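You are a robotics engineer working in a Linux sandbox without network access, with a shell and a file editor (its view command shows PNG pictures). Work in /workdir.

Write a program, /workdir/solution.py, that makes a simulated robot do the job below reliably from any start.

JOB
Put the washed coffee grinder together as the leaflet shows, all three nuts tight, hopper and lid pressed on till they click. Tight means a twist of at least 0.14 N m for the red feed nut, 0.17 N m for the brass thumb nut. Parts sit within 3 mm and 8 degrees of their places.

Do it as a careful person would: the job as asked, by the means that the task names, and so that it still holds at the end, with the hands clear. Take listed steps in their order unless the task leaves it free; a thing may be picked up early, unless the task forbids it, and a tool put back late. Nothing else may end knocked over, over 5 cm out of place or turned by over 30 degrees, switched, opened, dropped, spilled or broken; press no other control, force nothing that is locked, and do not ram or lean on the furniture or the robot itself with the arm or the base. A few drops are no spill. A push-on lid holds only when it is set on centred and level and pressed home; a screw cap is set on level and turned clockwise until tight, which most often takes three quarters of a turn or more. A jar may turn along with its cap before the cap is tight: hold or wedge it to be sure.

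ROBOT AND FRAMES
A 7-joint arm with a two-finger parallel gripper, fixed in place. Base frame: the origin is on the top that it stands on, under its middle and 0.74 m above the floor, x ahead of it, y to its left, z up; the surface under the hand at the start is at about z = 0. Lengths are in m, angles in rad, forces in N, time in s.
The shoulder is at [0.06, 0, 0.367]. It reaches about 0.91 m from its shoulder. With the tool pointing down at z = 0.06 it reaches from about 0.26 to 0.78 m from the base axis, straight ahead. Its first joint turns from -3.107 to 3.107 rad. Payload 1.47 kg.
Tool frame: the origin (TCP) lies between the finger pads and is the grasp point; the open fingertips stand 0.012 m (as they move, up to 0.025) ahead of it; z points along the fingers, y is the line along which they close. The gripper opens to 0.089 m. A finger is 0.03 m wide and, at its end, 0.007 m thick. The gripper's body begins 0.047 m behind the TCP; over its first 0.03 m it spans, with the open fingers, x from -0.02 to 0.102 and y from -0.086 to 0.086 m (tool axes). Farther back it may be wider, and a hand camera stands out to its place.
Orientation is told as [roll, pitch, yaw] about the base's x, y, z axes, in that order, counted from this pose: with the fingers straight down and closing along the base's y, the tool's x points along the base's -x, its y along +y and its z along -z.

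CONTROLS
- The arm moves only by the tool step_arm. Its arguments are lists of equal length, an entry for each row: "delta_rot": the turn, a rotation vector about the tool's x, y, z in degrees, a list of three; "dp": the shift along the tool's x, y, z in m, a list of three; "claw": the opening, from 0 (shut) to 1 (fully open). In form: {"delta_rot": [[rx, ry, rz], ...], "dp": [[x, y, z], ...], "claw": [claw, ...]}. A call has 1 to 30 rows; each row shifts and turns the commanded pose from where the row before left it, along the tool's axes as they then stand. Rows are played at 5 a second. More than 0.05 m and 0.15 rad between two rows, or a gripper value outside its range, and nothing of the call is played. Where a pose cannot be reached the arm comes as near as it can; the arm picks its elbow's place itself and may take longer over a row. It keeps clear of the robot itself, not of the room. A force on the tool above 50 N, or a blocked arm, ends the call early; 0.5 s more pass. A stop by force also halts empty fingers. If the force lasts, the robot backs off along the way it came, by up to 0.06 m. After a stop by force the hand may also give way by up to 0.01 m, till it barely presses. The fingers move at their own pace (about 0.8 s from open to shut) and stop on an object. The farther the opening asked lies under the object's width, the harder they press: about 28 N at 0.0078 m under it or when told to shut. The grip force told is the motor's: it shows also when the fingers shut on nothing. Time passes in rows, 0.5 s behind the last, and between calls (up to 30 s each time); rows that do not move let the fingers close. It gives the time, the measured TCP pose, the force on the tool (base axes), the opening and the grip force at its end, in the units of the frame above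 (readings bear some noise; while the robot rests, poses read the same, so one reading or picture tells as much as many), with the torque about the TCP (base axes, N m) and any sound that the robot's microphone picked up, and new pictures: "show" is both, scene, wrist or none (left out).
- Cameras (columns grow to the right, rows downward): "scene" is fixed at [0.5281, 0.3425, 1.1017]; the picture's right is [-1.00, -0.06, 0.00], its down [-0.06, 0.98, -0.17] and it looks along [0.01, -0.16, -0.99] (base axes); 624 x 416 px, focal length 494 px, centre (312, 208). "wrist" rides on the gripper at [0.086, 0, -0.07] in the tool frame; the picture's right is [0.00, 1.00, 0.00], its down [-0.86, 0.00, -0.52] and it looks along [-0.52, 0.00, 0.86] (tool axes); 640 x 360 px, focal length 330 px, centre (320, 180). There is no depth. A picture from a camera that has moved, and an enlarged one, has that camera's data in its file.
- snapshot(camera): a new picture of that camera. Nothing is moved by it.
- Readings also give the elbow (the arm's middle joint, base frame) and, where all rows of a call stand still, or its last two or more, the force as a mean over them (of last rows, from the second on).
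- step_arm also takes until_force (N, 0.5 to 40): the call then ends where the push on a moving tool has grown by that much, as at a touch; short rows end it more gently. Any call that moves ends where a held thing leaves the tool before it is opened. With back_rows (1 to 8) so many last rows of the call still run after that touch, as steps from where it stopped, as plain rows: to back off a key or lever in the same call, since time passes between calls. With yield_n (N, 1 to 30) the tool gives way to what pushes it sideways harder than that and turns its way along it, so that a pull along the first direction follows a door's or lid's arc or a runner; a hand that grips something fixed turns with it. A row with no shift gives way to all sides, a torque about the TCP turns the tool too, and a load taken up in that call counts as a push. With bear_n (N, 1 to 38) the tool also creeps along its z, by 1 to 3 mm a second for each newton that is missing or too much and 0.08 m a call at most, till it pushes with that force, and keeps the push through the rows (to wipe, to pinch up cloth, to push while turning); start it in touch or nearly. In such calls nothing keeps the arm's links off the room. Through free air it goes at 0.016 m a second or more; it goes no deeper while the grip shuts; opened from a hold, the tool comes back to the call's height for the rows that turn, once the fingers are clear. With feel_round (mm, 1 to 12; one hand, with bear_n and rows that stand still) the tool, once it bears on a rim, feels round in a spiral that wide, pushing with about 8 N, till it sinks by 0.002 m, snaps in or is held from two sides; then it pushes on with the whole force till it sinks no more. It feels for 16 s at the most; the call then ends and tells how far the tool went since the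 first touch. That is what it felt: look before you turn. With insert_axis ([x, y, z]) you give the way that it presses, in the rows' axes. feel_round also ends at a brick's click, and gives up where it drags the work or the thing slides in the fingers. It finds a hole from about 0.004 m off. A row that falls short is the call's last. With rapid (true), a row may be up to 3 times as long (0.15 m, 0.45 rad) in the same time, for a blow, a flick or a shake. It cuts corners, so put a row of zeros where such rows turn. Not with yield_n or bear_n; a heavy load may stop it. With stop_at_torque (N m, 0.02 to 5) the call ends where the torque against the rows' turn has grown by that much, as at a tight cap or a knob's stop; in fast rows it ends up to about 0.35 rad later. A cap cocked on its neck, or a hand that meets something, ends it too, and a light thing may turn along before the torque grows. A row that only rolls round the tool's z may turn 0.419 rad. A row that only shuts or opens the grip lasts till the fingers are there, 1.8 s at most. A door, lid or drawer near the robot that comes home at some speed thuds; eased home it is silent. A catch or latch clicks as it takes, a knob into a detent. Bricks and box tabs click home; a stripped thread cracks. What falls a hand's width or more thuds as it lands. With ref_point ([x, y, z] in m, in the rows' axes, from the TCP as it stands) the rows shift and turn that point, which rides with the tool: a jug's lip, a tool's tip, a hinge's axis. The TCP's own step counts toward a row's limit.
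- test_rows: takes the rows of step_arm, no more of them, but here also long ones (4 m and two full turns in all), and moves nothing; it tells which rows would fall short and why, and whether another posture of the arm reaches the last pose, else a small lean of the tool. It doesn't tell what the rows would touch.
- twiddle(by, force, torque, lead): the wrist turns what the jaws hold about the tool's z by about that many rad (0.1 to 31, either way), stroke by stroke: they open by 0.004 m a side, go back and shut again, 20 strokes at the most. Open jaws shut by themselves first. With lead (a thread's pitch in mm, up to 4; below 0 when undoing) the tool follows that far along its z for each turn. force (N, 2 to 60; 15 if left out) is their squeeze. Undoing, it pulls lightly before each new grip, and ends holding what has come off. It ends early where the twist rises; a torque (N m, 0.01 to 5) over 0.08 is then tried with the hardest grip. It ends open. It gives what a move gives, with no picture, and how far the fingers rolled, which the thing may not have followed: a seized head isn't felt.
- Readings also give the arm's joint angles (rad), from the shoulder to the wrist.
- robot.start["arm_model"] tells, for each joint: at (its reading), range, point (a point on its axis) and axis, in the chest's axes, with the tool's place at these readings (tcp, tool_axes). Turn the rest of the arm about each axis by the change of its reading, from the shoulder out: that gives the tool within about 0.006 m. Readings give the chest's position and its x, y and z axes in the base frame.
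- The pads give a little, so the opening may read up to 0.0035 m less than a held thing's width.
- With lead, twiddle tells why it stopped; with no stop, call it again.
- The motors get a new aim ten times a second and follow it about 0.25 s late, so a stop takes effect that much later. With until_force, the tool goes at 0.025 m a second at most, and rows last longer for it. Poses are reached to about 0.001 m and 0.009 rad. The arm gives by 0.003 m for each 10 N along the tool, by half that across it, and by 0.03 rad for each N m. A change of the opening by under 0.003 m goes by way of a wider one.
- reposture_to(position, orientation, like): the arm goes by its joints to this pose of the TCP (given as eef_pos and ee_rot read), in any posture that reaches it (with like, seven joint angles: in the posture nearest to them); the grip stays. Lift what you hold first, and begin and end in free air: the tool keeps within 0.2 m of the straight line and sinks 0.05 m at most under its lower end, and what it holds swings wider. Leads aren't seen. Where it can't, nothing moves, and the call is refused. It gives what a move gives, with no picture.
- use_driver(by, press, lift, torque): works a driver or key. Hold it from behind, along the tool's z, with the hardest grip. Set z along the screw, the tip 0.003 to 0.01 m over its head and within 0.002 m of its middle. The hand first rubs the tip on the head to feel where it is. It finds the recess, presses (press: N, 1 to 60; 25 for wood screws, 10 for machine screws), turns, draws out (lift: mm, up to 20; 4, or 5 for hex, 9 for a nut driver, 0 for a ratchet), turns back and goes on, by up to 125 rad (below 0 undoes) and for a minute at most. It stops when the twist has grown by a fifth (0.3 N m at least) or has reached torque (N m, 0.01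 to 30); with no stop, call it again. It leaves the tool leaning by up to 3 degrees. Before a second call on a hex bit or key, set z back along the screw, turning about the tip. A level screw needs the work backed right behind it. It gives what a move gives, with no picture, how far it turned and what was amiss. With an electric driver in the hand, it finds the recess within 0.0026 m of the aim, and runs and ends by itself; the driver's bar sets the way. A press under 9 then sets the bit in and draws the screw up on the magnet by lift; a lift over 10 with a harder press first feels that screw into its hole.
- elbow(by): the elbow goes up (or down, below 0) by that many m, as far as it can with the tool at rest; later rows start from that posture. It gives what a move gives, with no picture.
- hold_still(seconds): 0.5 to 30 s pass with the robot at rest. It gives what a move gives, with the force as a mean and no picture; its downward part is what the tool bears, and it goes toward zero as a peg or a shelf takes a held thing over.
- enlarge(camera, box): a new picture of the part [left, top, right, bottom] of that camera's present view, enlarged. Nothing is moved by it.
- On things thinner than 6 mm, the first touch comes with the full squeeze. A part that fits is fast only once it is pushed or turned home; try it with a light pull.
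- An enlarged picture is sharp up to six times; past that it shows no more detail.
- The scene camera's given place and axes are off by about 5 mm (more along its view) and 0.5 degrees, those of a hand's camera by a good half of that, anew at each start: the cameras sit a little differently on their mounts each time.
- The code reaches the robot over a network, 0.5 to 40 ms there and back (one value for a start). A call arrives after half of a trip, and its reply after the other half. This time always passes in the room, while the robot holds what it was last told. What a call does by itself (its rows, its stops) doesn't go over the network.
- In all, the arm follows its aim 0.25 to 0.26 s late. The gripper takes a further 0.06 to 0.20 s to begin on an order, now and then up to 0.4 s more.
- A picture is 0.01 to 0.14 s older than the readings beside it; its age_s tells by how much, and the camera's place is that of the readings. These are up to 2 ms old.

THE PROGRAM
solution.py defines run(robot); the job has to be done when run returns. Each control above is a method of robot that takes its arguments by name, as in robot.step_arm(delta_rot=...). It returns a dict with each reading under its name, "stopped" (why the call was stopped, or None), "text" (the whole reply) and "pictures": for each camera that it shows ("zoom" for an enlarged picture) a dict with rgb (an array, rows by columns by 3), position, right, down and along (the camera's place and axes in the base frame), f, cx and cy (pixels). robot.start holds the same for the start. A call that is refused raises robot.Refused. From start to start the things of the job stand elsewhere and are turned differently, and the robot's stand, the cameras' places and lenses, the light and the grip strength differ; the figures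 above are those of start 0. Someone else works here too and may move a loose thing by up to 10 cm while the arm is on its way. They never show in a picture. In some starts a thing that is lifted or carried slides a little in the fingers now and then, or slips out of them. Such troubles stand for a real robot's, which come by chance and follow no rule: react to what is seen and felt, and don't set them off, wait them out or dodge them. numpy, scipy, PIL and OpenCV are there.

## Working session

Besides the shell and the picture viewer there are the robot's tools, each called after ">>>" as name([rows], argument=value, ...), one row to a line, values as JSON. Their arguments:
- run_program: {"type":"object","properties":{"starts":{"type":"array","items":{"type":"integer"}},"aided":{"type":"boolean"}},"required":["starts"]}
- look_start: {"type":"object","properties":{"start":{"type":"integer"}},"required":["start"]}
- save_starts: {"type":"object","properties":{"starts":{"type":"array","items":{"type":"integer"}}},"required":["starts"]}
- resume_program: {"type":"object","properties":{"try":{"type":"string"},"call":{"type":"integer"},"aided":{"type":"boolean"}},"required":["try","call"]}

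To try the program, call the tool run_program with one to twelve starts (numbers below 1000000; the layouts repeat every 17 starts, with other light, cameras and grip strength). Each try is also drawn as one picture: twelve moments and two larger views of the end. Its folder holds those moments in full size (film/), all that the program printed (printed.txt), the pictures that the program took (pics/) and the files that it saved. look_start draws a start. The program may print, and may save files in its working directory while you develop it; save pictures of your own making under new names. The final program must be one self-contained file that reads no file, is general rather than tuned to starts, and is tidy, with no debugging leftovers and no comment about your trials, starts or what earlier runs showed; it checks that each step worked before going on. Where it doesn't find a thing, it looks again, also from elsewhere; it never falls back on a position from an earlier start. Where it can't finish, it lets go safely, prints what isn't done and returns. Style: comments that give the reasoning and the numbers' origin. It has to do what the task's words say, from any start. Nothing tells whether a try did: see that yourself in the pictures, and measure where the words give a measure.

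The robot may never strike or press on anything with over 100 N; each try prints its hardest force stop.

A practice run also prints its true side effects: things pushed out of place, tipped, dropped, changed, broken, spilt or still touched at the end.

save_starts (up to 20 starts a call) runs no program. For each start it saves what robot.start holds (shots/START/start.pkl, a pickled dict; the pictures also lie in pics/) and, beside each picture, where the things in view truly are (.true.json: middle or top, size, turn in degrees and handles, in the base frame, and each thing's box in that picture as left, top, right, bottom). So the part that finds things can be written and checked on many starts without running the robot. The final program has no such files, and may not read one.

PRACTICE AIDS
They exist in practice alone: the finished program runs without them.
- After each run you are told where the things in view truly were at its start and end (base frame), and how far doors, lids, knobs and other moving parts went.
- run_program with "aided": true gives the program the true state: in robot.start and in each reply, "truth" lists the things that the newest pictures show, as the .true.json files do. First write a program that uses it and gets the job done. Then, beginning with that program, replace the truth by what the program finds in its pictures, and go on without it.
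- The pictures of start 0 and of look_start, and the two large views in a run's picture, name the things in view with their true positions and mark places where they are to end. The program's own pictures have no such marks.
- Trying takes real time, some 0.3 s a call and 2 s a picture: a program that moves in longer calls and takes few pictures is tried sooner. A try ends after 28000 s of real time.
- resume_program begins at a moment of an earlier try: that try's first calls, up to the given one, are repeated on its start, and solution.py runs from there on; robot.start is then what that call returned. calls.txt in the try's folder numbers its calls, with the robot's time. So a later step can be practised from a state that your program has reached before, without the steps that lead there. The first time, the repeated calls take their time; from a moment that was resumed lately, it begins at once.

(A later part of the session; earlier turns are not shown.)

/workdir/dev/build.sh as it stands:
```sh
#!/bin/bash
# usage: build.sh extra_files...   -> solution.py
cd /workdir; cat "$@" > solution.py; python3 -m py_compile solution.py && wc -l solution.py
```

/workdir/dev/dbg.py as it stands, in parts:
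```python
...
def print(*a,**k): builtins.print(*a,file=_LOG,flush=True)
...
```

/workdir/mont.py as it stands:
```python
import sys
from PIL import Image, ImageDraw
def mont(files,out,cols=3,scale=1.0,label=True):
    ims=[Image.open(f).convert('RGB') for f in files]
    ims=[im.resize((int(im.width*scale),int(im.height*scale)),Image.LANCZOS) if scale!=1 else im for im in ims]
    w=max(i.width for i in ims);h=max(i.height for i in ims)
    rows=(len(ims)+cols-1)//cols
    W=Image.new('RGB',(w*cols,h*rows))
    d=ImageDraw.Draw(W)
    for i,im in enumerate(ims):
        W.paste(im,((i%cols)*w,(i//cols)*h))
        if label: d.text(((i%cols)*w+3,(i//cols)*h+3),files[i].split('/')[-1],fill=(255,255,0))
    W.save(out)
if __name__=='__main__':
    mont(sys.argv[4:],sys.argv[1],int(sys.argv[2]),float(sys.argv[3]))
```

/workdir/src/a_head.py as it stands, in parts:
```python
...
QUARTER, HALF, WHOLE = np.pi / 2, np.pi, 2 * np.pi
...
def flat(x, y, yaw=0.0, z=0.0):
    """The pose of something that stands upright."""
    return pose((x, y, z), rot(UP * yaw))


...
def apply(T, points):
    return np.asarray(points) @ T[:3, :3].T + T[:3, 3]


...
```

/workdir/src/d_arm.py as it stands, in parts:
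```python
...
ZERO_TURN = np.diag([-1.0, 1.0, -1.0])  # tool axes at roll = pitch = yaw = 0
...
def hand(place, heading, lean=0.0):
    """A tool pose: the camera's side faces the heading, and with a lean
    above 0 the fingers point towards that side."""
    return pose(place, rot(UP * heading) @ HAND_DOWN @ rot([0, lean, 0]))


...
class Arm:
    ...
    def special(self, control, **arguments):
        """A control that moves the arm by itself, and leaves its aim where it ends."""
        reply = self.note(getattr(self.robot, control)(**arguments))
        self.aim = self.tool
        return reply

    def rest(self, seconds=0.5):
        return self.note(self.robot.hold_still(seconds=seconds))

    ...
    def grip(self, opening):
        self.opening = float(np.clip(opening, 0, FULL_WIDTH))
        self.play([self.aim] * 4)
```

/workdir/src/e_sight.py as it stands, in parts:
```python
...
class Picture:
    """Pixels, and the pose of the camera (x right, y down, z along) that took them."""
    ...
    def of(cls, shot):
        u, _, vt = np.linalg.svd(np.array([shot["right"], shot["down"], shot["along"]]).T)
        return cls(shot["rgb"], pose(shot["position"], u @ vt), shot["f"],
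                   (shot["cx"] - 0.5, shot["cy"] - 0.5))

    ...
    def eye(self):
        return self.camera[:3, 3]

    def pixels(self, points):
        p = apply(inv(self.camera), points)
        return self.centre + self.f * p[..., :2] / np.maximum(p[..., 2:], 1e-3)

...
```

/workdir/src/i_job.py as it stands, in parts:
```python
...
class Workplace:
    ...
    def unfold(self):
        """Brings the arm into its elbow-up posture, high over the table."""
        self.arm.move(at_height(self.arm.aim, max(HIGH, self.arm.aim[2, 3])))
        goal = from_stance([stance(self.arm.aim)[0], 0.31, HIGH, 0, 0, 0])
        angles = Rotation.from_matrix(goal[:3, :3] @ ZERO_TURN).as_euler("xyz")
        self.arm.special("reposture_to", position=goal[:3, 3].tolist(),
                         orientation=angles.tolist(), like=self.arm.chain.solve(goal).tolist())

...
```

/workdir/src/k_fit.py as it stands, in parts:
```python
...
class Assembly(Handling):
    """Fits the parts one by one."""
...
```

```bash
cd /workdir; cat src/j_build.py
```

```text
# ----------------------------------------------------------------- taking

HOVER = 0.092  # lifts a part 20 mm over the tallest other one
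LEANS = np.arange(-7, 12) / 10


def grasp_on(thing, grip, way, lean):
    """The tool pose at which the fingers close on the part, and the part as it
    will then lie in them; None if they cannot hold it that way."""
    shape, T = thing.kind.shape, thing.pose
    closing = T[:3, :3] @ [np.sin(way), -np.cos(way), 0]
    if abs(closing[2]) > 0.55:
        return None
    R = hand((0, 0, 0), np.arctan2(closing[1], closing[0]) + QUARTER, lean)[:3, :3]
    # The fingers' lowest edge goes below the spot where the pads bear.
    spot = apply(T, (0, 0, grip.bears))
    floor = apply(T, shape.points)[:, 2].min()
    below = grip.bears - grip.tips if stands(T) else min(8 * MM, spot[2] - floor - 1.5 * MM)
    # Leaning, that edge is a corner, and the spot lies on the pad's diagonal.
    sine, cosine = abs(np.sin(lean)), np.cos(lean)
    inward = min(15 * MM, below / (sine + cosine)) if lean else 0
    back = (below - inward * sine) / cosine
    on_pad = np.array([np.sign(lean) * (inward - 15 * MM), 0, tip_reach(grip.width) - back])
    grasp = pose(spot - R @ on_pad, R)
    # The pads square the part up as they close.
    square = pose(spot) @ pose(axes=rot(np.cross(closing, R[:, 1]))) @ pose(-spot)
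    return grasp, Thing(thing.kind, inv(grasp) @ square @ T, grip)


def hover_over(grasp):
    """Where the hand comes from: along its fingers, but at most 30 degrees aslant."""
    aside = grasp[:3, 2] * [1, 1, 0]
    slant = min(np.arcsin(norm(aside)), 0.5)
    return shifted(grasp, HOVER * (UP - np.tan(slant) * aside / max(norm(aside), 1e-9)))


def in_the_way(held, grasp):
    """Whether some other bit of the part meets the hand as that comes down."""
    points, grip = apply(held.pose, held.kind.shape.points), held.grip
    body = hand_balls(grip.width)
    body = body[body[:, 3] > 12 * MM]
    for share in (0, 0.1, 0.25):
        x, y, z = (points - share * (inv(grasp) @ hover_over(grasp))[:3, 3]).T
        between = (np.abs(x) < 15.5 * MM) & (z < tip_reach(grip.width))
        # The links close in 45 mm behind the fingertips.
        if (between & ((np.abs(y) > grip.width / 2 + 1.5 * MM) | (z < -0.025))).any():
            return True
    return (np.linalg.norm(points[:, None] - body[:, :3], axis=2) < body[:, 3]).any()


def room_for(grasp, held, blocks):
    """The least gap as the hand comes in, and as it goes out with the part."""
    way = straight(hover_over(grasp), grasp, 0.012)
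    return min(clearance(way, hand_balls(held.grip.width + SPARE), blocks),
               clearance(way[:-1], held.balls(), blocks) + 2 * MM)


def landings(held):
    """The leans of the hand at which it can set the part on the table, best
    first, as (the tilt in which the part comes to rest, its topple, lean)."""
    shape = held.kind.shape
    axis = held.pose[:3, 2]
    leans = wrap(np.arctan2(axis[0], -axis[2]) + np.arange(-90, 90) * WHOLE / 180)
    ups = np.c_[np.sin(leans), 0 * leans, -np.cos(leans)]
    lowest = (ups @ apply(held.pose, shape.points).T).min(1)
    height = ups @ apply(held.pose, shape.weight) - lowest
    # Let go, it turns about the closing line till its weight is lowest.
    rest = np.arange(180)
    for _ in range(90):
        beside = (rest[:, None] + [0, -1, 1, -2, 2]) % 180
        rest = beside[np.arange(180), height[beside].argmin(1)]
    tilt = np.arccos(np.clip(ups @ axis, -1, 1))[rest]
    if held.kind.shape in REVERSIBLE:
        tilt = np.minimum(tilt, HALF - tilt)
    balls = hand_balls(held.grip.width + SPARE)
    room = (ups @ balls[:, :3].T - balls[:, 3] - 4 * MM * (balls[:, 3] > 0)).min(1) - lowest
    # Not within 10 degrees of toppling the other way.
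    sure = (rest == np.roll(rest, 5)) & (rest == np.roll(rest, -5))
    return sorted((round(tilt[k], 1), abs(wrap(leans[k] - leans[rest[k]])), leans[k])
                  for k in np.flatnonzero(sure & (room > 0.5 * MM) & (np.abs(leans) < 1.25)))


class Handling(Workplace):
    """Takes parts up and sets them down."""

    def grasps(self, thing, seat):
        """Grasps that have room, as (tool pose, part in hand, prospect). First
        come those from which the part can go on its seat (prospect -1), then
        those that can set it down most nearly upright (prospect: its tilt then)."""
        kind, blocks, ranked = thing.kind, self.blocks(but=thing), {}
        upright = stands(thing.pose)
        for (n, grip), lean in itertools.product(enumerate(kind.grips), LEANS):
            for way in grip.ways:
                found = grasp_on(thing, grip, way, lean)
                if found is None or abs(stance(found[0])[3]) > MAX_TWIST:
                    continue
                askew = round(abs(np.sin(way - grip.ways[0] * 0)) * (kind.shape is CARRIER), 1) if upright \
                    else round(abs((thing.pose[:3, :3] @ [np.sin(way), -np.cos(way), 0])[2]), 1)
                rank = [0, abs(lean) + askew + n]
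                if not upright:
                    tilt, topple, _ = (landings(found[1]) + [(HALF, HALF, 0)])[0]
                    rank = [tilt, 4 * topple + 8 * askew + abs(lean)]
                ranked.setdefault((rank[0], round(rank[1], 1)), []).append(found)
                if upright and n == 0 and abs(lean) < 0.65:
                    ranked.setdefault((-1, round(rank[1], 1)), []).append(found)
        for (prospect, _), group in sorted(ranked.items()):
            options = []
            for grasp, held in group:
                balls = hand_balls(held.grip.width + SPARE)
                body = balls[balls[:, 3] > 0]
                gap = room_for(grasp, held, blocks)
                if gap > 3 * MM and (apply(grasp, body[:, :3])[:, 2] - body[:, 3]).min() > 4 * MM:
                    options.append((abs(stance(grasp)[3]) * MM - min(gap, 0.015), grasp, held))
            for _, grasp, held in sorted(options, key=lambda option: option[0]):
                if (self.reaches([grasp, hover_over(grasp)]) and not in_the_way(held, grasp)
                        and (prospect >= 0 or self.best_placing(held, seat) is not None)):
                    yield grasp, held, prospect

    def best_grasp(self, thing, seat):
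        for grasp, held, prospect in itertools.islice(self.grasps(thing, seat), 40):
            hover = hover_over(grasp)
            route = self.route(hover)
            if route and self.arm.can_play(route + straight(hover, grasp)):
                return grasp, held, prospect
        raise Trouble("the hand cannot get at the %s" % thing.kind.name)

    def measure(self, thing):
        """The standing part's pose from a close picture; tells whether it is there."""
        shape, T = thing.kind.shape, thing.pose
        picture = self.eyes.hand_view(apply(T, shape.points))
        give = [2 * MM, 2 * MM, 0, 0, 0, 0.15 * (thing.kind.period > 0)]
        T = fit(shape, T, [picture], give, blockers=picture.fingers, reach=2.5 * MM)[0]
        # A square hole or a lug is too small to be sure of from afar.
        turns = np.arange(0, thing.kind.period, 0.2) if shape in (SWEEPER, CONE, RING_BURR) else [0]
        T, share, _ = max((fit(shape, T @ flat(0, 0, turn), [picture], give, None, picture.fingers, MM)
                           for turn in turns), key=lambda result: result[1])
        thing.pose = T
        return share > 0.5

    def pick(self, thing, seat):
        """Takes the part up. Tells whether this grip will do for fitting it."""
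        kind, arm = thing.kind, self.arm
        for _ in range(5):
            grasp, held, prospect = self.best_grasp(thing, seat)
            arm.opening = held.grip.width + SPARE
            self.go(hover_over(grasp))
            if not stands(thing.pose):
                break
            before = thing.pose
            self.take_in(self.eyes.hand_view(), within=(before, 0.16))
            if apart(thing.pose, before) > 0.01:
                continue
            if not self.measure(thing):
                self.loose.remove(thing)
                raise Trouble("the %s is no longer where it was" % kind.name)
            # The same grasp again, on the part as it really stands.
            turn = wrap(yaw_of(thing.pose) - yaw_of(before), kind.period) if kind.period else 0
            follows = turn * (len(held.grip.ways) < 24)
            grasp = pose(thing.pose[:3, 3]) @ flat(0, 0, follows) @ pose(-before[:3, 3]) @ grasp
            held.pose = inv(grasp) @ thing.pose
            if (room_for(grasp, held, self.blocks(but=thing)) > 2 * MM and abs(follows) < 0.15
                    and (prospect >= 0 or self.best_placing(held, seat) is not None)):
                break
        else:
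            raise Trouble("the %s keeps turning up elsewhere" % kind.name)
        arm.move(hover_over(grasp))
        if not arm.move(shifted(grasp, 3 * MM * UP), step=5 * MM, until_force=6):
            raise Trouble("the fingers met something on the way down to the %s" % kind.name)
        arm.move(grasp)
        arm.settle(grasp)
        self.loose.remove(thing)
        self.held = held
        held.pose = shifted(held.pose, (inv(arm.tool) @ grasp)[:3, 3] * [1, 0, 1])
        arm.grip(held.grip.width - 0.012)
        self.feel_grip()
        arm.move(hover_over(grasp), step=0.02)
        self.feel_grip()
        return prospect < 0

    def holds(self):
        # The pads give by up to 3.5 mm.
        return -5 * MM < self.arm.width - self.held.grip.width < 3 * MM

    def feel_grip(self):
        if not self.holds():
            raise Trouble("the fingers do not hold the %s" % self.held.kind.name)

    def look_in_hand(self):
        """Measures how the part lies in the fingers."""
        self.feel_grip()
        held = self.held
        picture = self.eyes.hand_view(apply(self.arm.tool @ held.pose, held.kind.shape.points))
        give = [1.5 * MM, 0.3 * MM, 0.4 * MM, 0.005, 0.01, 0.05 * (held.kind.period > 0)]
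        frame = picture.tool @ pose((0, 0, 0.018))
        T, share, _ = fit(held.kind.shape, picture.tool @ held.pose, [picture], give, frame,
                          picture.fingers)
        held.pose = inv(picture.tool) @ T
        if share < 0.45:
            raise Trouble("the %s does not lie in the fingers as it did" % held.kind.name)

    def release(self, by=LOOSE):
        self.arm.grip(self.held.grip.width + by)
        thing, self.held = self.held, None
        return thing

    def landing_poses(self):
        """Tool poses that set the held part on a free spot, best first, each
        with the part as it then rests, if that can be told."""
        held, blocks = self.held, self.blocks()
        shape, balls = held.kind.shape, hand_balls(held.grip.width + SPARE)
        room = np.min([b.distance(self.ground + UP * min(0.066, b.frame[2, 3])) for b in blocks], 0)
        radius = np.hypot(*(self.ground - SHOULDER)[:, :2].T)
        cost = (0.15 * np.linalg.norm(self.ground - self.arm.tool[:3, 3], axis=1)
                - np.minimum(room - shape.radius, 0.07) + np.maximum(np.abs(radius - 0.46) - 0.16, 0))
        spots = []
        for spot in self.ground[np.argsort(cost)][(room > shape.radius + 0.015)[np.argsort(cost)]]:
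            if len(spots) < 20 and all(norm(spot - other) > 0.05 for other in spots):
                spots.append(spot)
        options = landings(held)
        for tilt, topple, lean in options[:1] + options[2::3]:
            for spot, twist in itertools.product(spots, (0, 0.8, -0.8, 1.5, -1.5, 2.2, -2.2)):
                T = hand((0, 0, 0), stance(pose(spot, HAND_DOWN))[0] + twist, lean) @ held.pose
                T = set_on(shape, shifted(T, spot - apply(T, shape.weight)), self.base[2, 3])
                goal = T @ inv(held.pose)
                over = shifted(goal, 0.03 * UP)
                if clearance([goal, over], balls, blocks) > 8 * MM and self.reaches([goal]):
                    yield goal, Thing(held.kind, T) if topple < 0.05 else None

    def set_down(self, seat):
        """Sets the held part down as nearly upright as the hand can, and so that
        the next grasp gets further with it. Tells whether it stays as it was set."""
        arm, shape = self.arm, self.held.kind.shape
        for n, (goal, thing) in enumerate(itertools.islice(self.landing_poses(), 60)):
            if thing is not None and n < 25:
                prospect = next(self.grasps(thing, seat), (0, 0, HALF))[2]
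                if prospect > tilt_of(thing.pose) - 0.3:
                    continue
            route = self.route(shifted(goal, 0.03 * UP))
            if route and arm.can_play(route + [goal]):
                break
        else:
            raise Trouble("no free spot for the %s" % self.held.kind.name)
        self.go(shifted(goal, 0.03 * UP))
        self.feel_grip()
        arm.lower(goal[2, 3] - 4 * MM, force=4)
        held = self.release(SPARE)
        held.pose = arm.tool @ held.pose
        if thing is not None and stands(thing.pose):
            held.pose = flat(*held.pose[:2, 3], yaw_of(held.pose), self.base[2, 3])
        self.loose.append(held)
        arm.move(shifted(arm.aim, HOVER * UP), step=0.02)
        return held

    # ---- fitting

    def best_placing(self, held, seat):
        """Of the turns that the part may have on its seat, the one that leaves
        the hand the most room, as a pose on the base; None if none does."""
        kind, options = held.kind, []
        balls, blocks = hand_balls(held.grip.width + LOOSE), self.blocks()
        for turn in np.arange(0, WHOLE - 1e-6, kind.period or WHOLE / 24):
            place = seat @ flat(0, 0, turn)
            goal = self.base @ place @ inv(held.pose)
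            path = straight(goal, shifted(goal, UP * (kind.entry + 0.025)), 0.015) + [goal]
            gap, twist = clearance(path, balls, blocks), abs(stance(goal)[3])
            if gap > 0.5 * MM and twist < MAX_TWIST:
                options.append((twist * MM - min(gap, 0.008), place, path[-2:]))
        options.sort(key=lambda option: option[0])
        return next((place for _, place, path in options if self.reaches(path)), None)


def stands(T):
    return tilt_of(T) < 0.1
```

```bash
cd /workdir; cat runs/015_start12/log.txt | cut -c1-220 | sed -n 1,400p | grep -v "touch $" | head -230
```

```text
base [ 367.12 -124.49   -0.  ] r[ -0.    -0.   -48.03] missing []
   fit1 fit_mount share 0.86 delta [-0.04  0.81  0.02] r[ 0.   -0.   -0.37]
   fit2 fit_mount share 0.89 delta [ 1.73 -2.32  0.02] r[-0.   -0.    0.02]
   fit3 fit_mount share 0.90 delta [-0.04  0.23  0.57] r[-0.   -0.    0.01]
   fit4 fit_mount share 0.91 delta [-0.14 -0.02  0.27] r[-0.   -0.    0.07]
   fit5 fit_mount share 0.88 delta [ 0.03 -0.07 -0.07] r[-0.   -0.   -0.04]
   fit6 fit_mount share 0.85 delta [ 0.02  0.01 -0.06] r[-0.  -0.  -0.1]
   fit7 fit_mount share 0.74 delta [ 0.02 -0.01  0.17] r[ 0.   -0.   -0.06]
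base [ 376.42 -119.58    0.92] r[ -0.    -0.   -47.78] mount [ 1.36 -1.09  0.05] r[ 0.14 -0.14  0.41] [-9.3  -4.91  0.  ]
grounds chute
   fit8 measure share 0.88 delta [-0.06 -0.21  0.  ] r[-0.    0.   -0.14]
   picked t81 p [362.3 101.7 138.4] err [-0.99  0.49  1.61] w 28.1 F [-0.2  0.1 -0.2] elbow z 0.66 off 0.02 tw 1.0 q7 -1.1
   in hand [ 0.95 -0.   44.89] r[127.28 127.28   0.  ]
   fit9 look_in_hand share 0.83 delta [-0.62 -0.   -0.64] r[-0.3   0.16  0.11]
   part gap -0.1 [ -0.13 -65.87  37.93] r[ 0.27  0.1  -0.01] F [-0.3  0.3  0.4]
   part  [ -0.25 -65.8   37.93] r[ 0.27  0.16 -0.01] F [-0.1 -0.2  1. ]
grounds sweeper
   fit10 measure share 0.81 delta [-0.    0.04  0.  ] r[0.   0.   0.62]
   picked t115 p [ 267.4 -223.5  126.6] err [-1.06  0.38 -0.38] w 20.8 F [ 0.3 -0.1  0.5] elbow z 0.66 off 0.01 tw -0.6 q7 0.6
   in hand [ 0.04 -0.   34.2 ] r[-55.09 171.36  -0.  ]
   fit11 look_in_hand share 0.72 delta [ 0.48 -0.03 -0.61] r[-0.04 -0.2  -0.54]
   part gap -0.1 [-0.04  0.25 69.89] r[  0.43  -0.39 179.92] F [-0.6 -0.6  0.8]
   part  [-0.06  0.24 69.89] r[  0.27  -0.16 179.97] F [0.2 0.4 0.4]
cone burr
   fit12 measure share 0.80 delta [-0.    0.03 -0.  ] r[-0.   -0.   -3.96]
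   picked t154 p [ 665.2 -355.5  116.4] err [-1.11  0.9  -1.74] w 30.4 F [-1.4  0.2 -0.6] elbow z 0.45 off -0.02 tw 0.1 q7 -0.0
   in hand [-0.48 -0.   26.2 ] r[ 140.28 -112.79   -0.  ]
   fit13 look_in_hand share 0.76 delta [ 0.54 -0.   -0.59] r[-0.07 -0.03 -0.07]
   part gap -0.1 [-0.37  0.35 89.87] r[ 0.13  0.11 90.06] F [0.  0.4 0.5]
   part  [-0.3   0.28 89.87] r[ 0.13  0.11 90.06] F [-0.2  0.8  0.5]
red feed nut
   fit14 measure share 0.92 delta [-0.1 -0.   0. ] r[0. 0. 0.]
   picked t191 p [ 498.  -114.3  121.2] err [-1.51  0.56  0.23] w 21.4 F [0.3 0.3 0.4] elbow z 0.63 off -0.03 tw 0.3 q7 -0.1
   in hand [ 0.51  0.   29.4 ] r[-180.   -0.   -0.]
   fit15 look_in_hand share 0.96 delta [-1.25 -0.06 -0.04] r[ 0.02 -0.37  0.  ]
   part gap 11.7 [ -0.27  -0.05 119.72] r[-0.04  0.25 30.16] F [-0.6 -0.2  1.4]
   part  [ -0.29   0.23 119.62] r[-0.04  0.25 30.16] F [-0.3  0.5 -0.2]
     > t264 z 145.6 w 32.6  {'fingers rolled': 18.5, 'strokes': 7}
   part [0.0, 0.01, 0.01] [  0.63   0.52 115.33] r[   1.56   -0.57 -129.98] F [0.  0.  0.2]
     > t332 z 141.0 w 32.6  {'fingers rolled': 18.675, 'strokes': 7}
   part [-0.01, -0.01, 0.0] [  0.49   0.77 110.72] r[   0.75   -0.   -120.07] F [ 0.2  0.  -0.4]
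     > t364 z 139.8 w 32.6 the twist at the wrist rose to the torque asked for {'fingers rolled': 3.648, 'strokes': 4}
   part [0.01, 0.0, 0.0] [ -0.4   -0.91 109.52] r[-0.65  0.39 73.88] F [0.2 0.1 0.3]
time_s: 363.9
eef_pos: [0.3763, -0.1194, 0.1398]
ee_rot: [0.005, -0.005, -2.686]
force: [0.2, 0.1, 0.3]
mean force: [0.17, 0.0, 0.08]
wrist_torque: [0.01, 0.0, 0.0]
width: 0.0326
gripper_force: 0.1
joint angles: [-0.188, -0.031, -0.173, 2.723, -0.03, 0.449, -0.789]
elbow: [0.0991, -0.0159, 0.6607]
chest position: [-0.0002, 0.0, 0.3669]
chest axes: [[1.0, 0.0, 0.0], [0.0, 1.0, 0.0], [0.0, 0.0, 1.0]]
fingers rolled: 3.648
strokes: 4
stopped: the twist at the wrist rose to the torque asked for
spacer sleeve
   fit16 measure share 0.91 delta [ 0.29 -0.08  0.  ] r[ 0.  0. -0.]
   picked t385 p [411.7  34.  122.9] err [-0.28 -0.43  0.9 ] w 18.0 F [ 0.6 -0.1 -0.8] elbow z 0.65 off -0.00 tw -0.4 q7 0.4
   in hand [-0.13  0.   29.7 ] r[178.46 -23.49   0.  ]
   fit17 look_in_hand share 0.95 delta [-0.61 -0.    0.13] r[-0.03 -0.56 -0.  ]
   part gap 63.9 [-59.28   0.08 133.94] r[-0.04  0.04 45.1 ] F [ 0.9 -0.9 -0.7]
   part  [-59.15   0.22 133.64] r[-0.04  0.04 45.1 ] F [ 0.2  1.4 -0.4]
spacer sleeve
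   fit18 measure share 0.90 delta [ 0.3  -0.06  0.  ] r[0. 0. 0.]
   picked t425 p [438.6 -10.8 122.7] err [-0.05 -0.55  0.7 ] w 17.8 F [ 0.4 -0.4 -0.5] elbow z 0.65 off -0.00 tw 0.0 q7 -0.0
   in hand [-0.05  0.   30.1 ] r[180.  -0.   0.]
   fit19 look_in_hand share 0.95 delta [-0.42 -0.01  0.59] r[-0.01 -0.41  0.  ]
   part gap -0.5 [60.18 -0.14 69.49] r[-0.18 -0.28 29.98] F [ 0.1  0.7 -0.4]
   part  [60.18 -0.14 69.49] r[-0.18 -0.28 29.98] F [0.5 0.  1.2]
burr carrier
   fit20 measure share 0.78 delta [ 0.3  -0.13  0.  ] r[0.   0.   0.03]
   picked t466 p [ 594.  -179.   119.5] err [ 0.93 -1.17  0.17] w 56.7 F [-0.3 -0.6 -1.5] elbow z 0.58 off 0.01 tw 0.1 q7 -0.2
   in hand [-0.82  0.   28.2 ] r[  0. 180.   0.]
   fit21 look_in_hand share 0.74 delta [ 0.71 -0.05 -0.91] r[-0.01  0.1   0.04]
   part gap -0.1 [-0.    0.33 81.88] r[  -0.21   -0.2  -179.96] F [-0.3 -0.4  0.8]
   part  [-0.    0.33 81.88] r[  -0.21   -0.2  -179.96] F [ 0.4  0.  -0.7]
ring burr
   fit22 measure share 0.86 delta [0.04 0.15 0.  ] r[-0.   -0.   -0.02]
   picked t502 p [ 715.3 -255.7  128.2] err [-0.74 -0.56  0.88] w 45.8 F [-0.7 -0.4 -1.6] elbow z 0.45 off 0.01 tw -0.0 q7 -0.0
   in hand [ 0.32  0.   35.3 ] r[171.39 -54.99  -0.  ]
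   fit23 look_in_hand share 0.76 delta [ 0.42  0.1  -0.84] r[ 0.08  0.39 -0.61]
   part gap 0.7 [-0.56  0.32 94.11] r[ 0.28 -0.05 -0.35] F [-0.5 -0.9  0.7]
   part  [-0.52  0.37 94.01] r[ 0.23 -0.02 -0.35] F [ 0.7 -0.8  0.6]
throat plate
   fit24 measure share 0.80 delta [ 0.03 -0.08  0.  ] r[0. 0. 0.]
   picked t536 p [ 519.9 -310.9  123.5] err [-0.55 -0.23  0.92] w 43.5 F [-0.3  1.8 -0.8] elbow z 0.58 off 0.03 tw 0.0 q7 -0.1
   in hand [-0.03 -0.   30.6 ] r[-46.57 173.87   0.  ]
   fit25 look_in_hand share 0.72 delta [ 0.09  0.09 -0.61] r[-0.18 -0.05 -0.09]
   part gap 0.2 [  0.35   0.19 116.19] r[ -0.   -0.2 179.8] F [-0.8  0.4  0.8]
   part  [  0.49   0.2  116.19] r[ -0.   -0.2 179.8] F [-0.1 -0.3  0.2]
brass thumb nut
   fit26 measure share 0.93 delta [ 0.14 -0.07 -0.  ] r[ 0. -0.  0.]
   picked t579 p [312.7 131.1 121.3] err [ 0.63 -0.11  0.41] w 24.2 F [ 0.  -0.8 -0.7] elbow z 0.66 off 0.01 tw 0.3 q7 -0.4
   in hand [ 0.06  0.   28.7 ] r[-166.3   -68.88    0.  ]
   fit27 look_in_hand share 0.94 delta [-0.27  0.07 -0.22] r[ 0.14  0.02 -0.  ]
   part gap 2.9 [-59.54   0.09 123.9 ] r[  0.14  -0.28 -44.98] F [ 3. -3.  0.]
   part  [-59.55   0.07 123.2 ] r[  0.29  -0.34 -45.04] F [ 3.1 -1.6 -1.1]
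     > t671 z 147.4 w 36.0  {'fingers rolled': 18.675, 'strokes': 7}
   part [0.01, 0.02, -0.01] [-60.65   0.44 118.  ] r[  0.72  -0.19 145.08] F [ 0.4  0.7 -0.5]
     > t731 z 147.3 w 36.3  {'fingers rolled': 11.362, 'strokes': 6}
   part [0.0, -0.01, 0.02] [-60.88   0.74 117.9 ] r[   0.28    0.78 -146.51] F [-0.8 -0.6  0.1]
time_s: 730.6
eef_pos: [0.3357, -0.0744, 0.1473]
ee_rot: [0.004, -0.011, 0.536]
force: [-0.8, -0.6, 0.1]
mean force: [-0.02, 0.04, -0.28]
wrist_torque: [0.0, -0.01, 0.02]
width: 0.0363
gripper_force: 0.1
joint angles: [-0.737, -0.258, 0.538, 2.894, 0.307, 0.485, 2.119]
elbow: [0.053, 0.0398, 0.6629]
chest position: [-0.0002, 0.0, 0.3669]
chest axes: [[1.0, 0.0, 0.0], [0.0, 1.0, 0.0], [0.0, 0.0, 1.0]]
fingers rolled: 11.362
strokes: 6
brass thumb nut
   fit28 measure share 0.97 delta [ 1.77 -0.41 -0.  ] r[ 0.  0. -0.]
TROUBLE the fingers met something on the way down to the brass thumb nut
brass thumb nut
   fit29 measure share 0.99 delta [ 0.07  0.08 -0.  ] r[ 0.  0. -0.]
TROUBLE the fingers met something on the way down to the brass thumb nut
brass thumb nut
   fit30 measure share 0.97 delta [ 0.11 -0.12 -0.  ] r[ 0. -0. -0.]
TROUBLE the fingers met something on the way down to the brass thumb nut
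brass thumb nut
   fit31 measure share 0.98 delta [-0.18  0.38 -0.  ] r[0. 0. 0.]
TROUBLE the fingers met something on the way down to the brass thumb nut
orange scale ring
TROUBLE the hand cannot get at the orange scale ring
orange scale ring
TROUBLE the hand cannot get at the orange scale ring
orange scale ring
TROUBLE the hand cannot get at the orange scale ring
orange scale ring
TROUBLE the hand cannot get at the orange scale ring
bean hopper
   fit32 measure share 0.21 delta [-0.14 -0.88  0.  ] r[ 0.  0. -0.]
TROUBLE the bean hopper is no longer where it was
bean hopper
   fit33 measure share 0.92 delta [ 0.06 -0.    0.  ] r[ 0. -0.  0.]
   picked t894 p [312.5  34.5 154.2] err [-0.05  0.64  0.62] w 55.6 F [-0.3 -0.4 -0.1] elbow z 0.66 off 0.00 tw 0.1 q7 -0.2
   in hand [-0.3  0.  62.1] r[178.46  23.49  -0.  ]
   fit34 look_in_hand share 0.79 delta [ 0.25  0.   -0.89] r[-0.07  0.08 -0.  ]
     > t904 z 190.2 w 55.6 stopped in row 8: touch {'heard': 'snap'}
   part gap 0.1 [ -0.46  -0.03 128.07] r[-0.03  0.03 15.16] F [-0.9  1.4 -0.8]
   part press 10 [ -0.36   0.31 128.07] r[ 0.02 -0.08 15.16] F [-1.   0.8  1.3]
   part press 15 [ -0.53   0.03 127.97] r[-0.03  0.03 15.16] F [-0.8  0.4  1.7]
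   part press 20 [  1.38   1.25 123.57] r[ 0.21 -0.25 15.1 ] F [-5.8  5.5 18.2]
   part press 28 [  3.08   2.22 115.57] r[ 0.22 -0.43 14.98] F [-5.3  3.1 24. ]
   part press 35 [  4.37   2.69 104.97] r[ 0.27 -0.54 14.87] F [-0.9  0.9 14.5]
grinder lid
   fit35 measure share 0.98 delta [-0.08 -0.03  0.  ] r[-0.  0.  0.]
   picked t940 p [186.6 167.6 133.2] err [2.8  0.73 0.22] w 18.9 F [-0.6  0.9 -0.9] elbow z 0.66 off 0.04 tw -0.9 q7 0.4
   in hand [11.51 -0.   39.7 ] r[179.1    0.   -17.97]
   fit36 look_in_hand share 0.88 delta [ 0.18 -0.01 -1.64] r[-0.03  0.34  0.  ]
   part gap 1.2 [  0.1   -0.3  190.16] r[ 0.05  0.14 30.19] F [-0.2  0.7  1.5]
   part press 10 [ -0.04  -0.31 190.16] r[ 0.05  0.14 30.19] F [ 0.5 -0.6  2.1]
     > t956 z 229.3 w 18.9 stopped in row 10: touch {'heard': 'snap, pop'}
   part press 15 [ -0.16   0.29 188.77] r[ 0.17 -0.07 30.24] F [ 0.  -0.1  0.3]
   part press 20 [  1.29   0.68 188.67] r[ 0.   -0.12 30.28] F [-1.8  0.2  2.2]
   part press 28 [  3.13   2.02 188.63] r[ 0.21 -0.9  30.27] F [-5.   3.7 27.1]
     > t965 z 229.5 w 18.9 stopped in row 13: the force on the tool passed its limit at 51 N (the readings are from after the stop); the commanded pose is now the measured one {'stops so far': '1, the hardest at 51 N'}
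   part press 35 [  8.84   5.26 189.12] r[ 0.61 -1.93 30.25] F [-0.9  0.6  3. ]
     > t967 z 228.8 w 25.2  {'stops so far': '1, the hardest at 51 N'}
     > t968 z 284.4 w 24.6  {'stops so far': '1, the hardest at 51 N'}
     > t969 z 284.1 w 24.6  {'stops so far': '1, the hardest at 51 N'}
     > t971 z 369.4 w 24.6  {'stops so far': '1, the hardest at 51 N'}
```

View /workdir/runs/015_start12/film.png

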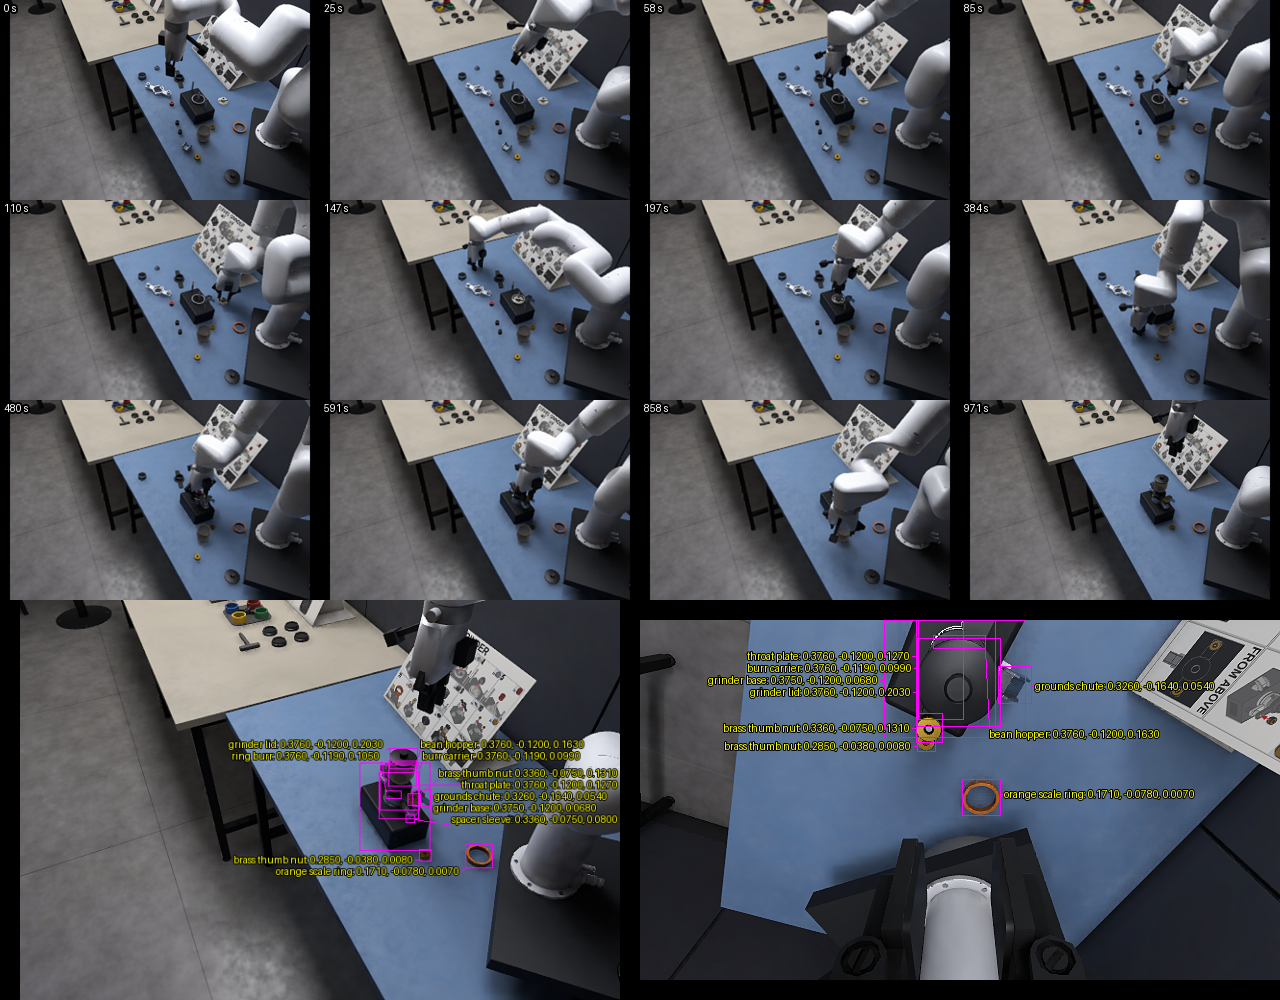

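```bash
cd /workdir; ls runs/015_start12 | head -60; ls runs/015_start12/pics | wc -l; ls runs/015_start12/film; awk '$0 ~ /./' runs/015_start12/calls.txt | sed -n 1,5p | cut -c1-300; grep -n "" runs/015_start12/calls.txt | sed -n 335,400p | cut -c1-200; grep -n "touch$" runs/015_start12/log.txt | sed -n 1,200p | awk '$3 ~ /t7[3-9]|t8[0-5]/' 
```

```text
calls.txt
film
film.png
fit001.jpg
fit002.jpg
fit003.jpg
fit004.jpg
fit005.jpg
fit006.jpg
fit007.jpg
fit008.jpg
fit009.jpg
fit010.jpg
fit011.jpg
fit012.jpg
fit013.jpg
fit014.jpg
fit015.jpg
fit016.jpg
fit017.jpg
fit018.jpg
fit019.jpg
fit020.jpg
fit021.jpg
fit022.jpg
fit023.jpg
fit024.jpg
fit025.jpg
fit026.jpg
fit027.jpg
fit028.jpg
fit029.jpg
fit030.jpg
fit031.jpg
fit032.jpg
fit033.jpg
fit034.jpg
fit035.jpg
fit036.jpg
hopper.pkl
log.txt
pics
printed.txt
solution.py
168
00_0s.png
01_25s.png
02_58s.png
03_85s.png
04_110s.png
05_147s.png
06_197s.png
07_384s.png
08_480s.png
09_591s.png
10_858s.png
11_971s.png
1 0.8 s step_arm
2 5.5 s reposture_to
3 5.6 s snapshot
4 5.9 s enlarge
5 6.0 s enlarge
335:335 586.1 s step_arm
336:336 586.9 s step_arm
337:337 587.6 s step_arm
338:338 588.3 s step_arm
339:339 590.1 s step_arm
340:340 590.8 s step_arm
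341:341 591.6 s step_arm
342:342 592.3 s step_arm
343:343 593.0 s step_arm
344:344 594.1 s step_arm
345:345 594.8 s step_arm
346:346 595.5 s step_arm
347:347 596.2 s step_arm
348:348 597.0 s step_arm
349:349 598.7 s step_arm
350:350 599.4 s step_arm
351:351 600.2 s step_arm
352:352 600.9 s step_arm
353:353 601.6 s step_arm
354:354 602.7 s step_arm
355:355 603.4 s step_arm
356:356 604.1 s step_arm
357:357 604.9 s step_arm
358:358 605.6 s step_arm
359:359 606.7 s step_arm
360:360 607.5 s step_arm
361:361 608.2 s step_arm
362:362 609.4 s step_arm
363:363 671.4 s twiddle
364:364 730.6 s twiddle
365:365 732.1 s step_arm
366:366 733.2 s step_arm
367:367 734.6 s step_arm
368:368 735.6 s hold_still
369:369 735.6 s enlarge
370:370 736.7 s test_rows
371:371 743.0 s step_arm
372:372 744.0 s hold_still
373:373 744.0 s snapshot
374:374 745.5 s hold_still
375:375 745.6 s enlarge
376:376 746.6 s step_arm
377:377 750.2 s step_arm
378:378 751.1 s test_rows
379:379 753.7 s step_arm
380:380 754.7 s hold_still
381:381 754.8 s snapshot
382:382 756.2 s hold_still
383:383 756.2 s enlarge
384:384 757.2 s step_arm
385:385 760.6 s step_arm
386:386 761.4 s test_rows
387:387 763.4 s step_arm
388:388 764.4 s hold_still
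389:389 764.4 s snapshot
390:390 765.9 s hold_still
391:391 766.0 s enlarge
392:392 767.0 s step_arm
393:393 770.5 s step_arm
394:394 771.5 s test_rows
395:395 773.5 s step_arm
396:396 774.5 s hold_still
397:397 774.6 s snapshot
398:398 775.9 s hold_still
399:399 775.9 s enlarge
400:400 777.0 s step_arm
```

```bash
cd /workdir; ls runs/015_start12/pics | sed -n 100,140p; grep -n "> t7[4-9]" runs/015_start12/log.txt; cat runs/015_start12/printed.txt | cut -c1-400 | head -50
```

```text
318_zoom.png
329_zoom.json
329_zoom.png
351_zoom.json
351_zoom.png
355_wrist.json
355_wrist.png
357_zoom.json
357_zoom.png
369_zoom.json
369_zoom.png
408_zoom.json
408_zoom.png
412_wrist.json
412_wrist.png
414_zoom.json
414_zoom.png
420_wrist.json
420_wrist.png
422_zoom.json
422_zoom.png
428_wrist.json
428_wrist.png
430_zoom.json
430_zoom.png
437_wrist.json
437_wrist.png
439_zoom.json
439_zoom.png
445_zoom.json
445_zoom.png
448_zoom.json
448_zoom.png
451_zoom.json
451_zoom.png
455_zoom.json
455_zoom.png
459_wrist.json
459_wrist.png
461_zoom.json
461_zoom.png
152:     > t750 z 57.6 w 36.2 stopped in row 15: touch 
156:     > t761 z 58.2 w 36.2 stopped in row 15: touch 
160:     > t770 z 57.6 w 36.2 stopped in row 15: touch 
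164:     > t780 z 57.8 w 36.2 stopped in row 15: touch 
```

```bash
cd /workdir; cat runs/015_start12/pics/412_wrist.json; echo; python3 mont.py /tmp/a.png 2 1 runs/015_start12/pics/412_wrist.png runs/015_start12/pics/420_wrist.png runs/015_start12/pics/408_zoom.png runs/015_start12/pics/437_wrist.png
```

```text
{"position": [0.2398, 0.0361, 0.1934], "right": [0.8654, 0.501, -0.0002], "down": [0.4289, -0.7408, 0.5169], "along": [0.2588, -0.4474, -0.856], "f": 329.9, "cx": 320.0, "cy": 180.0, "age_s": 0.016}
```

View /tmp/a.png

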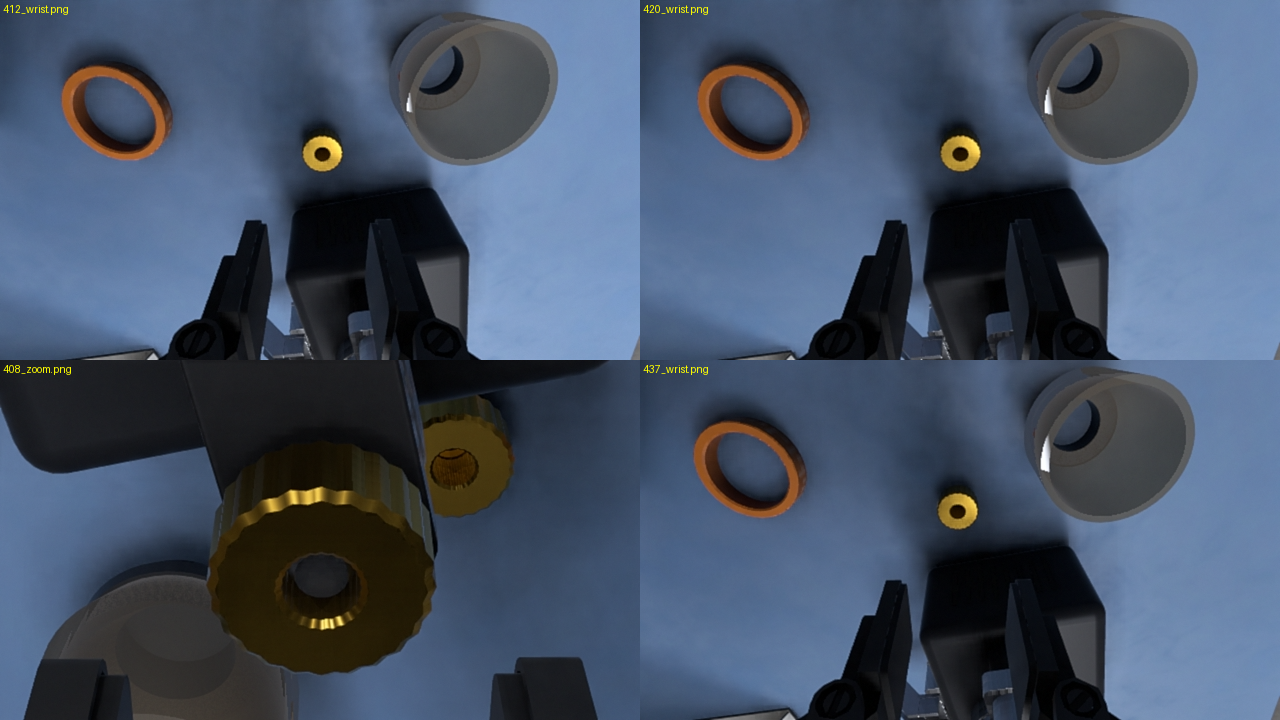

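```bash
cd /workdir; python3 -c "
from PIL import Image
import glob
for f in glob.glob('runs/015_start12/film/*.png'): print(f, Image.open(f).size)
a=Image.open('runs/015_start12/film.png'); print(a.size)
ims=[a.crop((360,600,520,760)).resize((640,640),Image.BICUBIC)]
for n,b in (('05_147s',(290,10,450,170)),('00_0s',(270,0,430,160)),('11_971s',(330,0,490,160))):
    ims.append(Image.open(f'runs/015_start12/film/{n}.png').convert('RGB').crop(b).resize((640,640),Image.BICUBIC))
o=Image.new('RGB',(1280,1280))
for i,m in enumerate(ims): o.paste(m.convert('RGB').point(lambda v:255*(v/255)**0.6),(i%2*640,i//2*640))
o.save('/tmp/a.png')
"
```

```text
runs/015_start12/film/06_197s.png (640, 400)
runs/015_start12/film/07_384s.png (640, 400)
runs/015_start12/film/10_858s.png (640, 400)
runs/015_start12/film/08_480s.png (640, 400)
runs/015_start12/film/00_0s.png (640, 400)
runs/015_start12/film/04_110s.png (640, 400)
runs/015_start12/film/01_25s.png (640, 400)
runs/015_start12/film/05_147s.png (640, 400)
runs/015_start12/film/09_591s.png (640, 400)
runs/015_start12/film/02_58s.png (640, 400)
runs/015_start12/film/03_85s.png (640, 400)
runs/015_start12/film/11_971s.png (640, 400)
(1280, 1000)
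```

View /tmp/a.png

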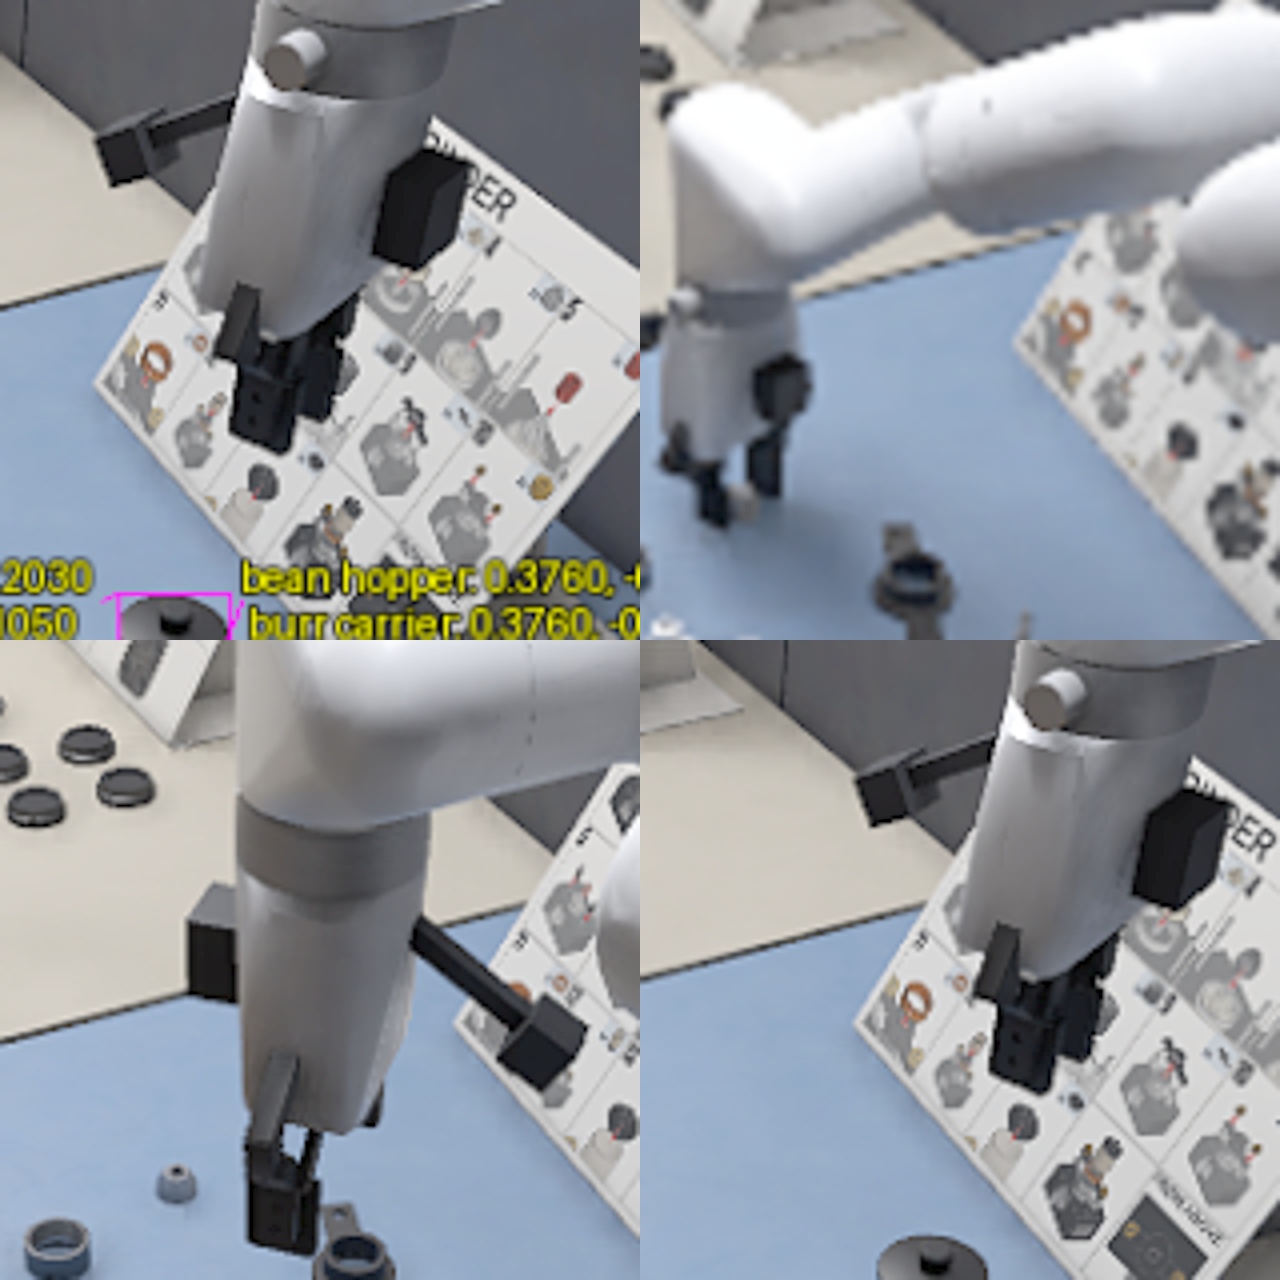

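```bash
cd /workdir; cat > dev/x_hand.py <<'E'
def run(robot):
    j=Assembly(robot); a=j.arm; j.unfold(); out=[]
    cam=Picture.of(robot.start['pictures']['scene'])
    for w,roll in ((.089,0),(.089,QUARTER),(.037,QUARTER),(.037,0),(.037,HALF*.98),(.037,-QUARTER)):
        goal=hand((.66,cam.eye[1]*.8,.62),0.0,QUARTER)@flat(0,0,roll)
        angles=Rotation.from_matrix(goal[:3,:3]@ZERO_TURN).as_euler('xyz')
        try: a.special('reposture_to',position=goal[:3,3].tolist(),orientation=angles.tolist())
        except robot.Refused as e: print(e); continue
        a.grip(w); a.rest()
        uv=cam.pixels(apply(a.tool,(0,0,-.08)))
        s=robot.enlarge(camera='scene',box=[max(uv[0]-165,0),max(uv[1]-120,0),min(uv[0]+165,624),min(uv[1]+120,416)])['pictures']['zoom']
        p=Picture.of(s); out.append((a.tool,a.width,p.rgb,p.camera,p.f,p.centre))
    pickle.dump(out,open('hand.pkl','wb'))
E
dev/build.sh src/*.py dev/dbg.py dev/x_hand.py
```

```text
1590 solution.py
```

>>> run_program(starts=[12])

```text
start 12: the program ran to its end; ended at 6 s after 8 calls; force stops 0; side effects: none; picture: runs/016_start12/film.png
truly, at the start (base frame, m): grinder base middle [0.375, -0.121, 0.068], turned -48.0 degrees; grounds sweeper middle [0.268, -0.224, 0.01], turned 68.0 degrees; cone burr middle [0.666, -0.356, 0.009], turned -37.0 degrees; spacer sleeve middle [0.439, -0.01, 0.01], turned 106.0 degrees; spacer sleeve middle [0.413, 0.035, 0.01], turned 153.0 degrees; burr carrier middle [0.593, -0.178, 0.017], turned -10.0 degrees; ring burr middle [0.716, -0.255, 0.011], turned -166.0 degrees; throat plate middle [0.521, -0.311, 0.011], turned 117.0 degrees; orange scale ring middle [0.171, -0.078, 0.007], turned -157.0 degrees; grounds chute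 middle [0.363, 0.101, 0.016], turned -15.0 degrees; red feed nut middle [0.5, -0.115, 0.01], turned -63.0 degrees; brass thumb nut middle [0.312, 0.132, 0.008], turned 47.0 degrees; brass thumb nut middle [0.285, -0.038, 0.008], turned -45.0 degrees; bean hopper middle [0.313, 0.034, 0.034], turned 167.0 degrees; grinder lid middle [0.169, 0.167, 0.013], turned 157.0 degrees
truly, at the end (base frame, m): grinder base middle [0.375, -0.121, 0.068], turned -48.0 degrees; grounds sweeper middle [0.268, -0.224, 0.01], turned 68.0 degrees; cone burr middle [0.666, -0.356, 0.009], turned -37.0 degrees; spacer sleeve middle [0.439, -0.01, 0.01], turned 106.0 degrees; spacer sleeve middle [0.413, 0.035, 0.01], turned 153.0 degrees; burr carrier middle [0.593, -0.178, 0.017], turned -10.0 degrees; ring burr middle [0.716, -0.255, 0.011], turned -166.0 degrees; throat plate middle [0.521, -0.311, 0.011], turned 117.0 degrees; orange scale ring middle [0.171, -0.078, 0.007], turned -157.0 degrees; grounds chute middle [0.363, 0.101, 0.016], turned -15.0 degrees; red feed nut middle [0.5, -0.115, 0.01], turned -63.0 degrees; brass thumb nut middle [0.312, 0.132, 0.008], turned 47.0 degrees; brass thumb nut middle [0.285, -0.038, 0.008], turned -45.0 degrees; bean hopper middle [0.313, 0.034, 0.034], turned 167.0 degrees; grinder lid middle [0.169, 0.167, 0.013], turned 157.0 degrees
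<frozen runpy>:88: UserWarning: Gimbal lock detected. Setting third angle to zero since it is not possible to uniquely determine all angles.
```

```bash
cd /workdir; cat runs/016_start12/log.txt
```

```text
it found no way there; nothing moved
it found no way there; nothing moved
it found no way there; nothing moved
it found no way there; nothing moved
it found no way there; nothing moved
it found no way there; nothing moved
```

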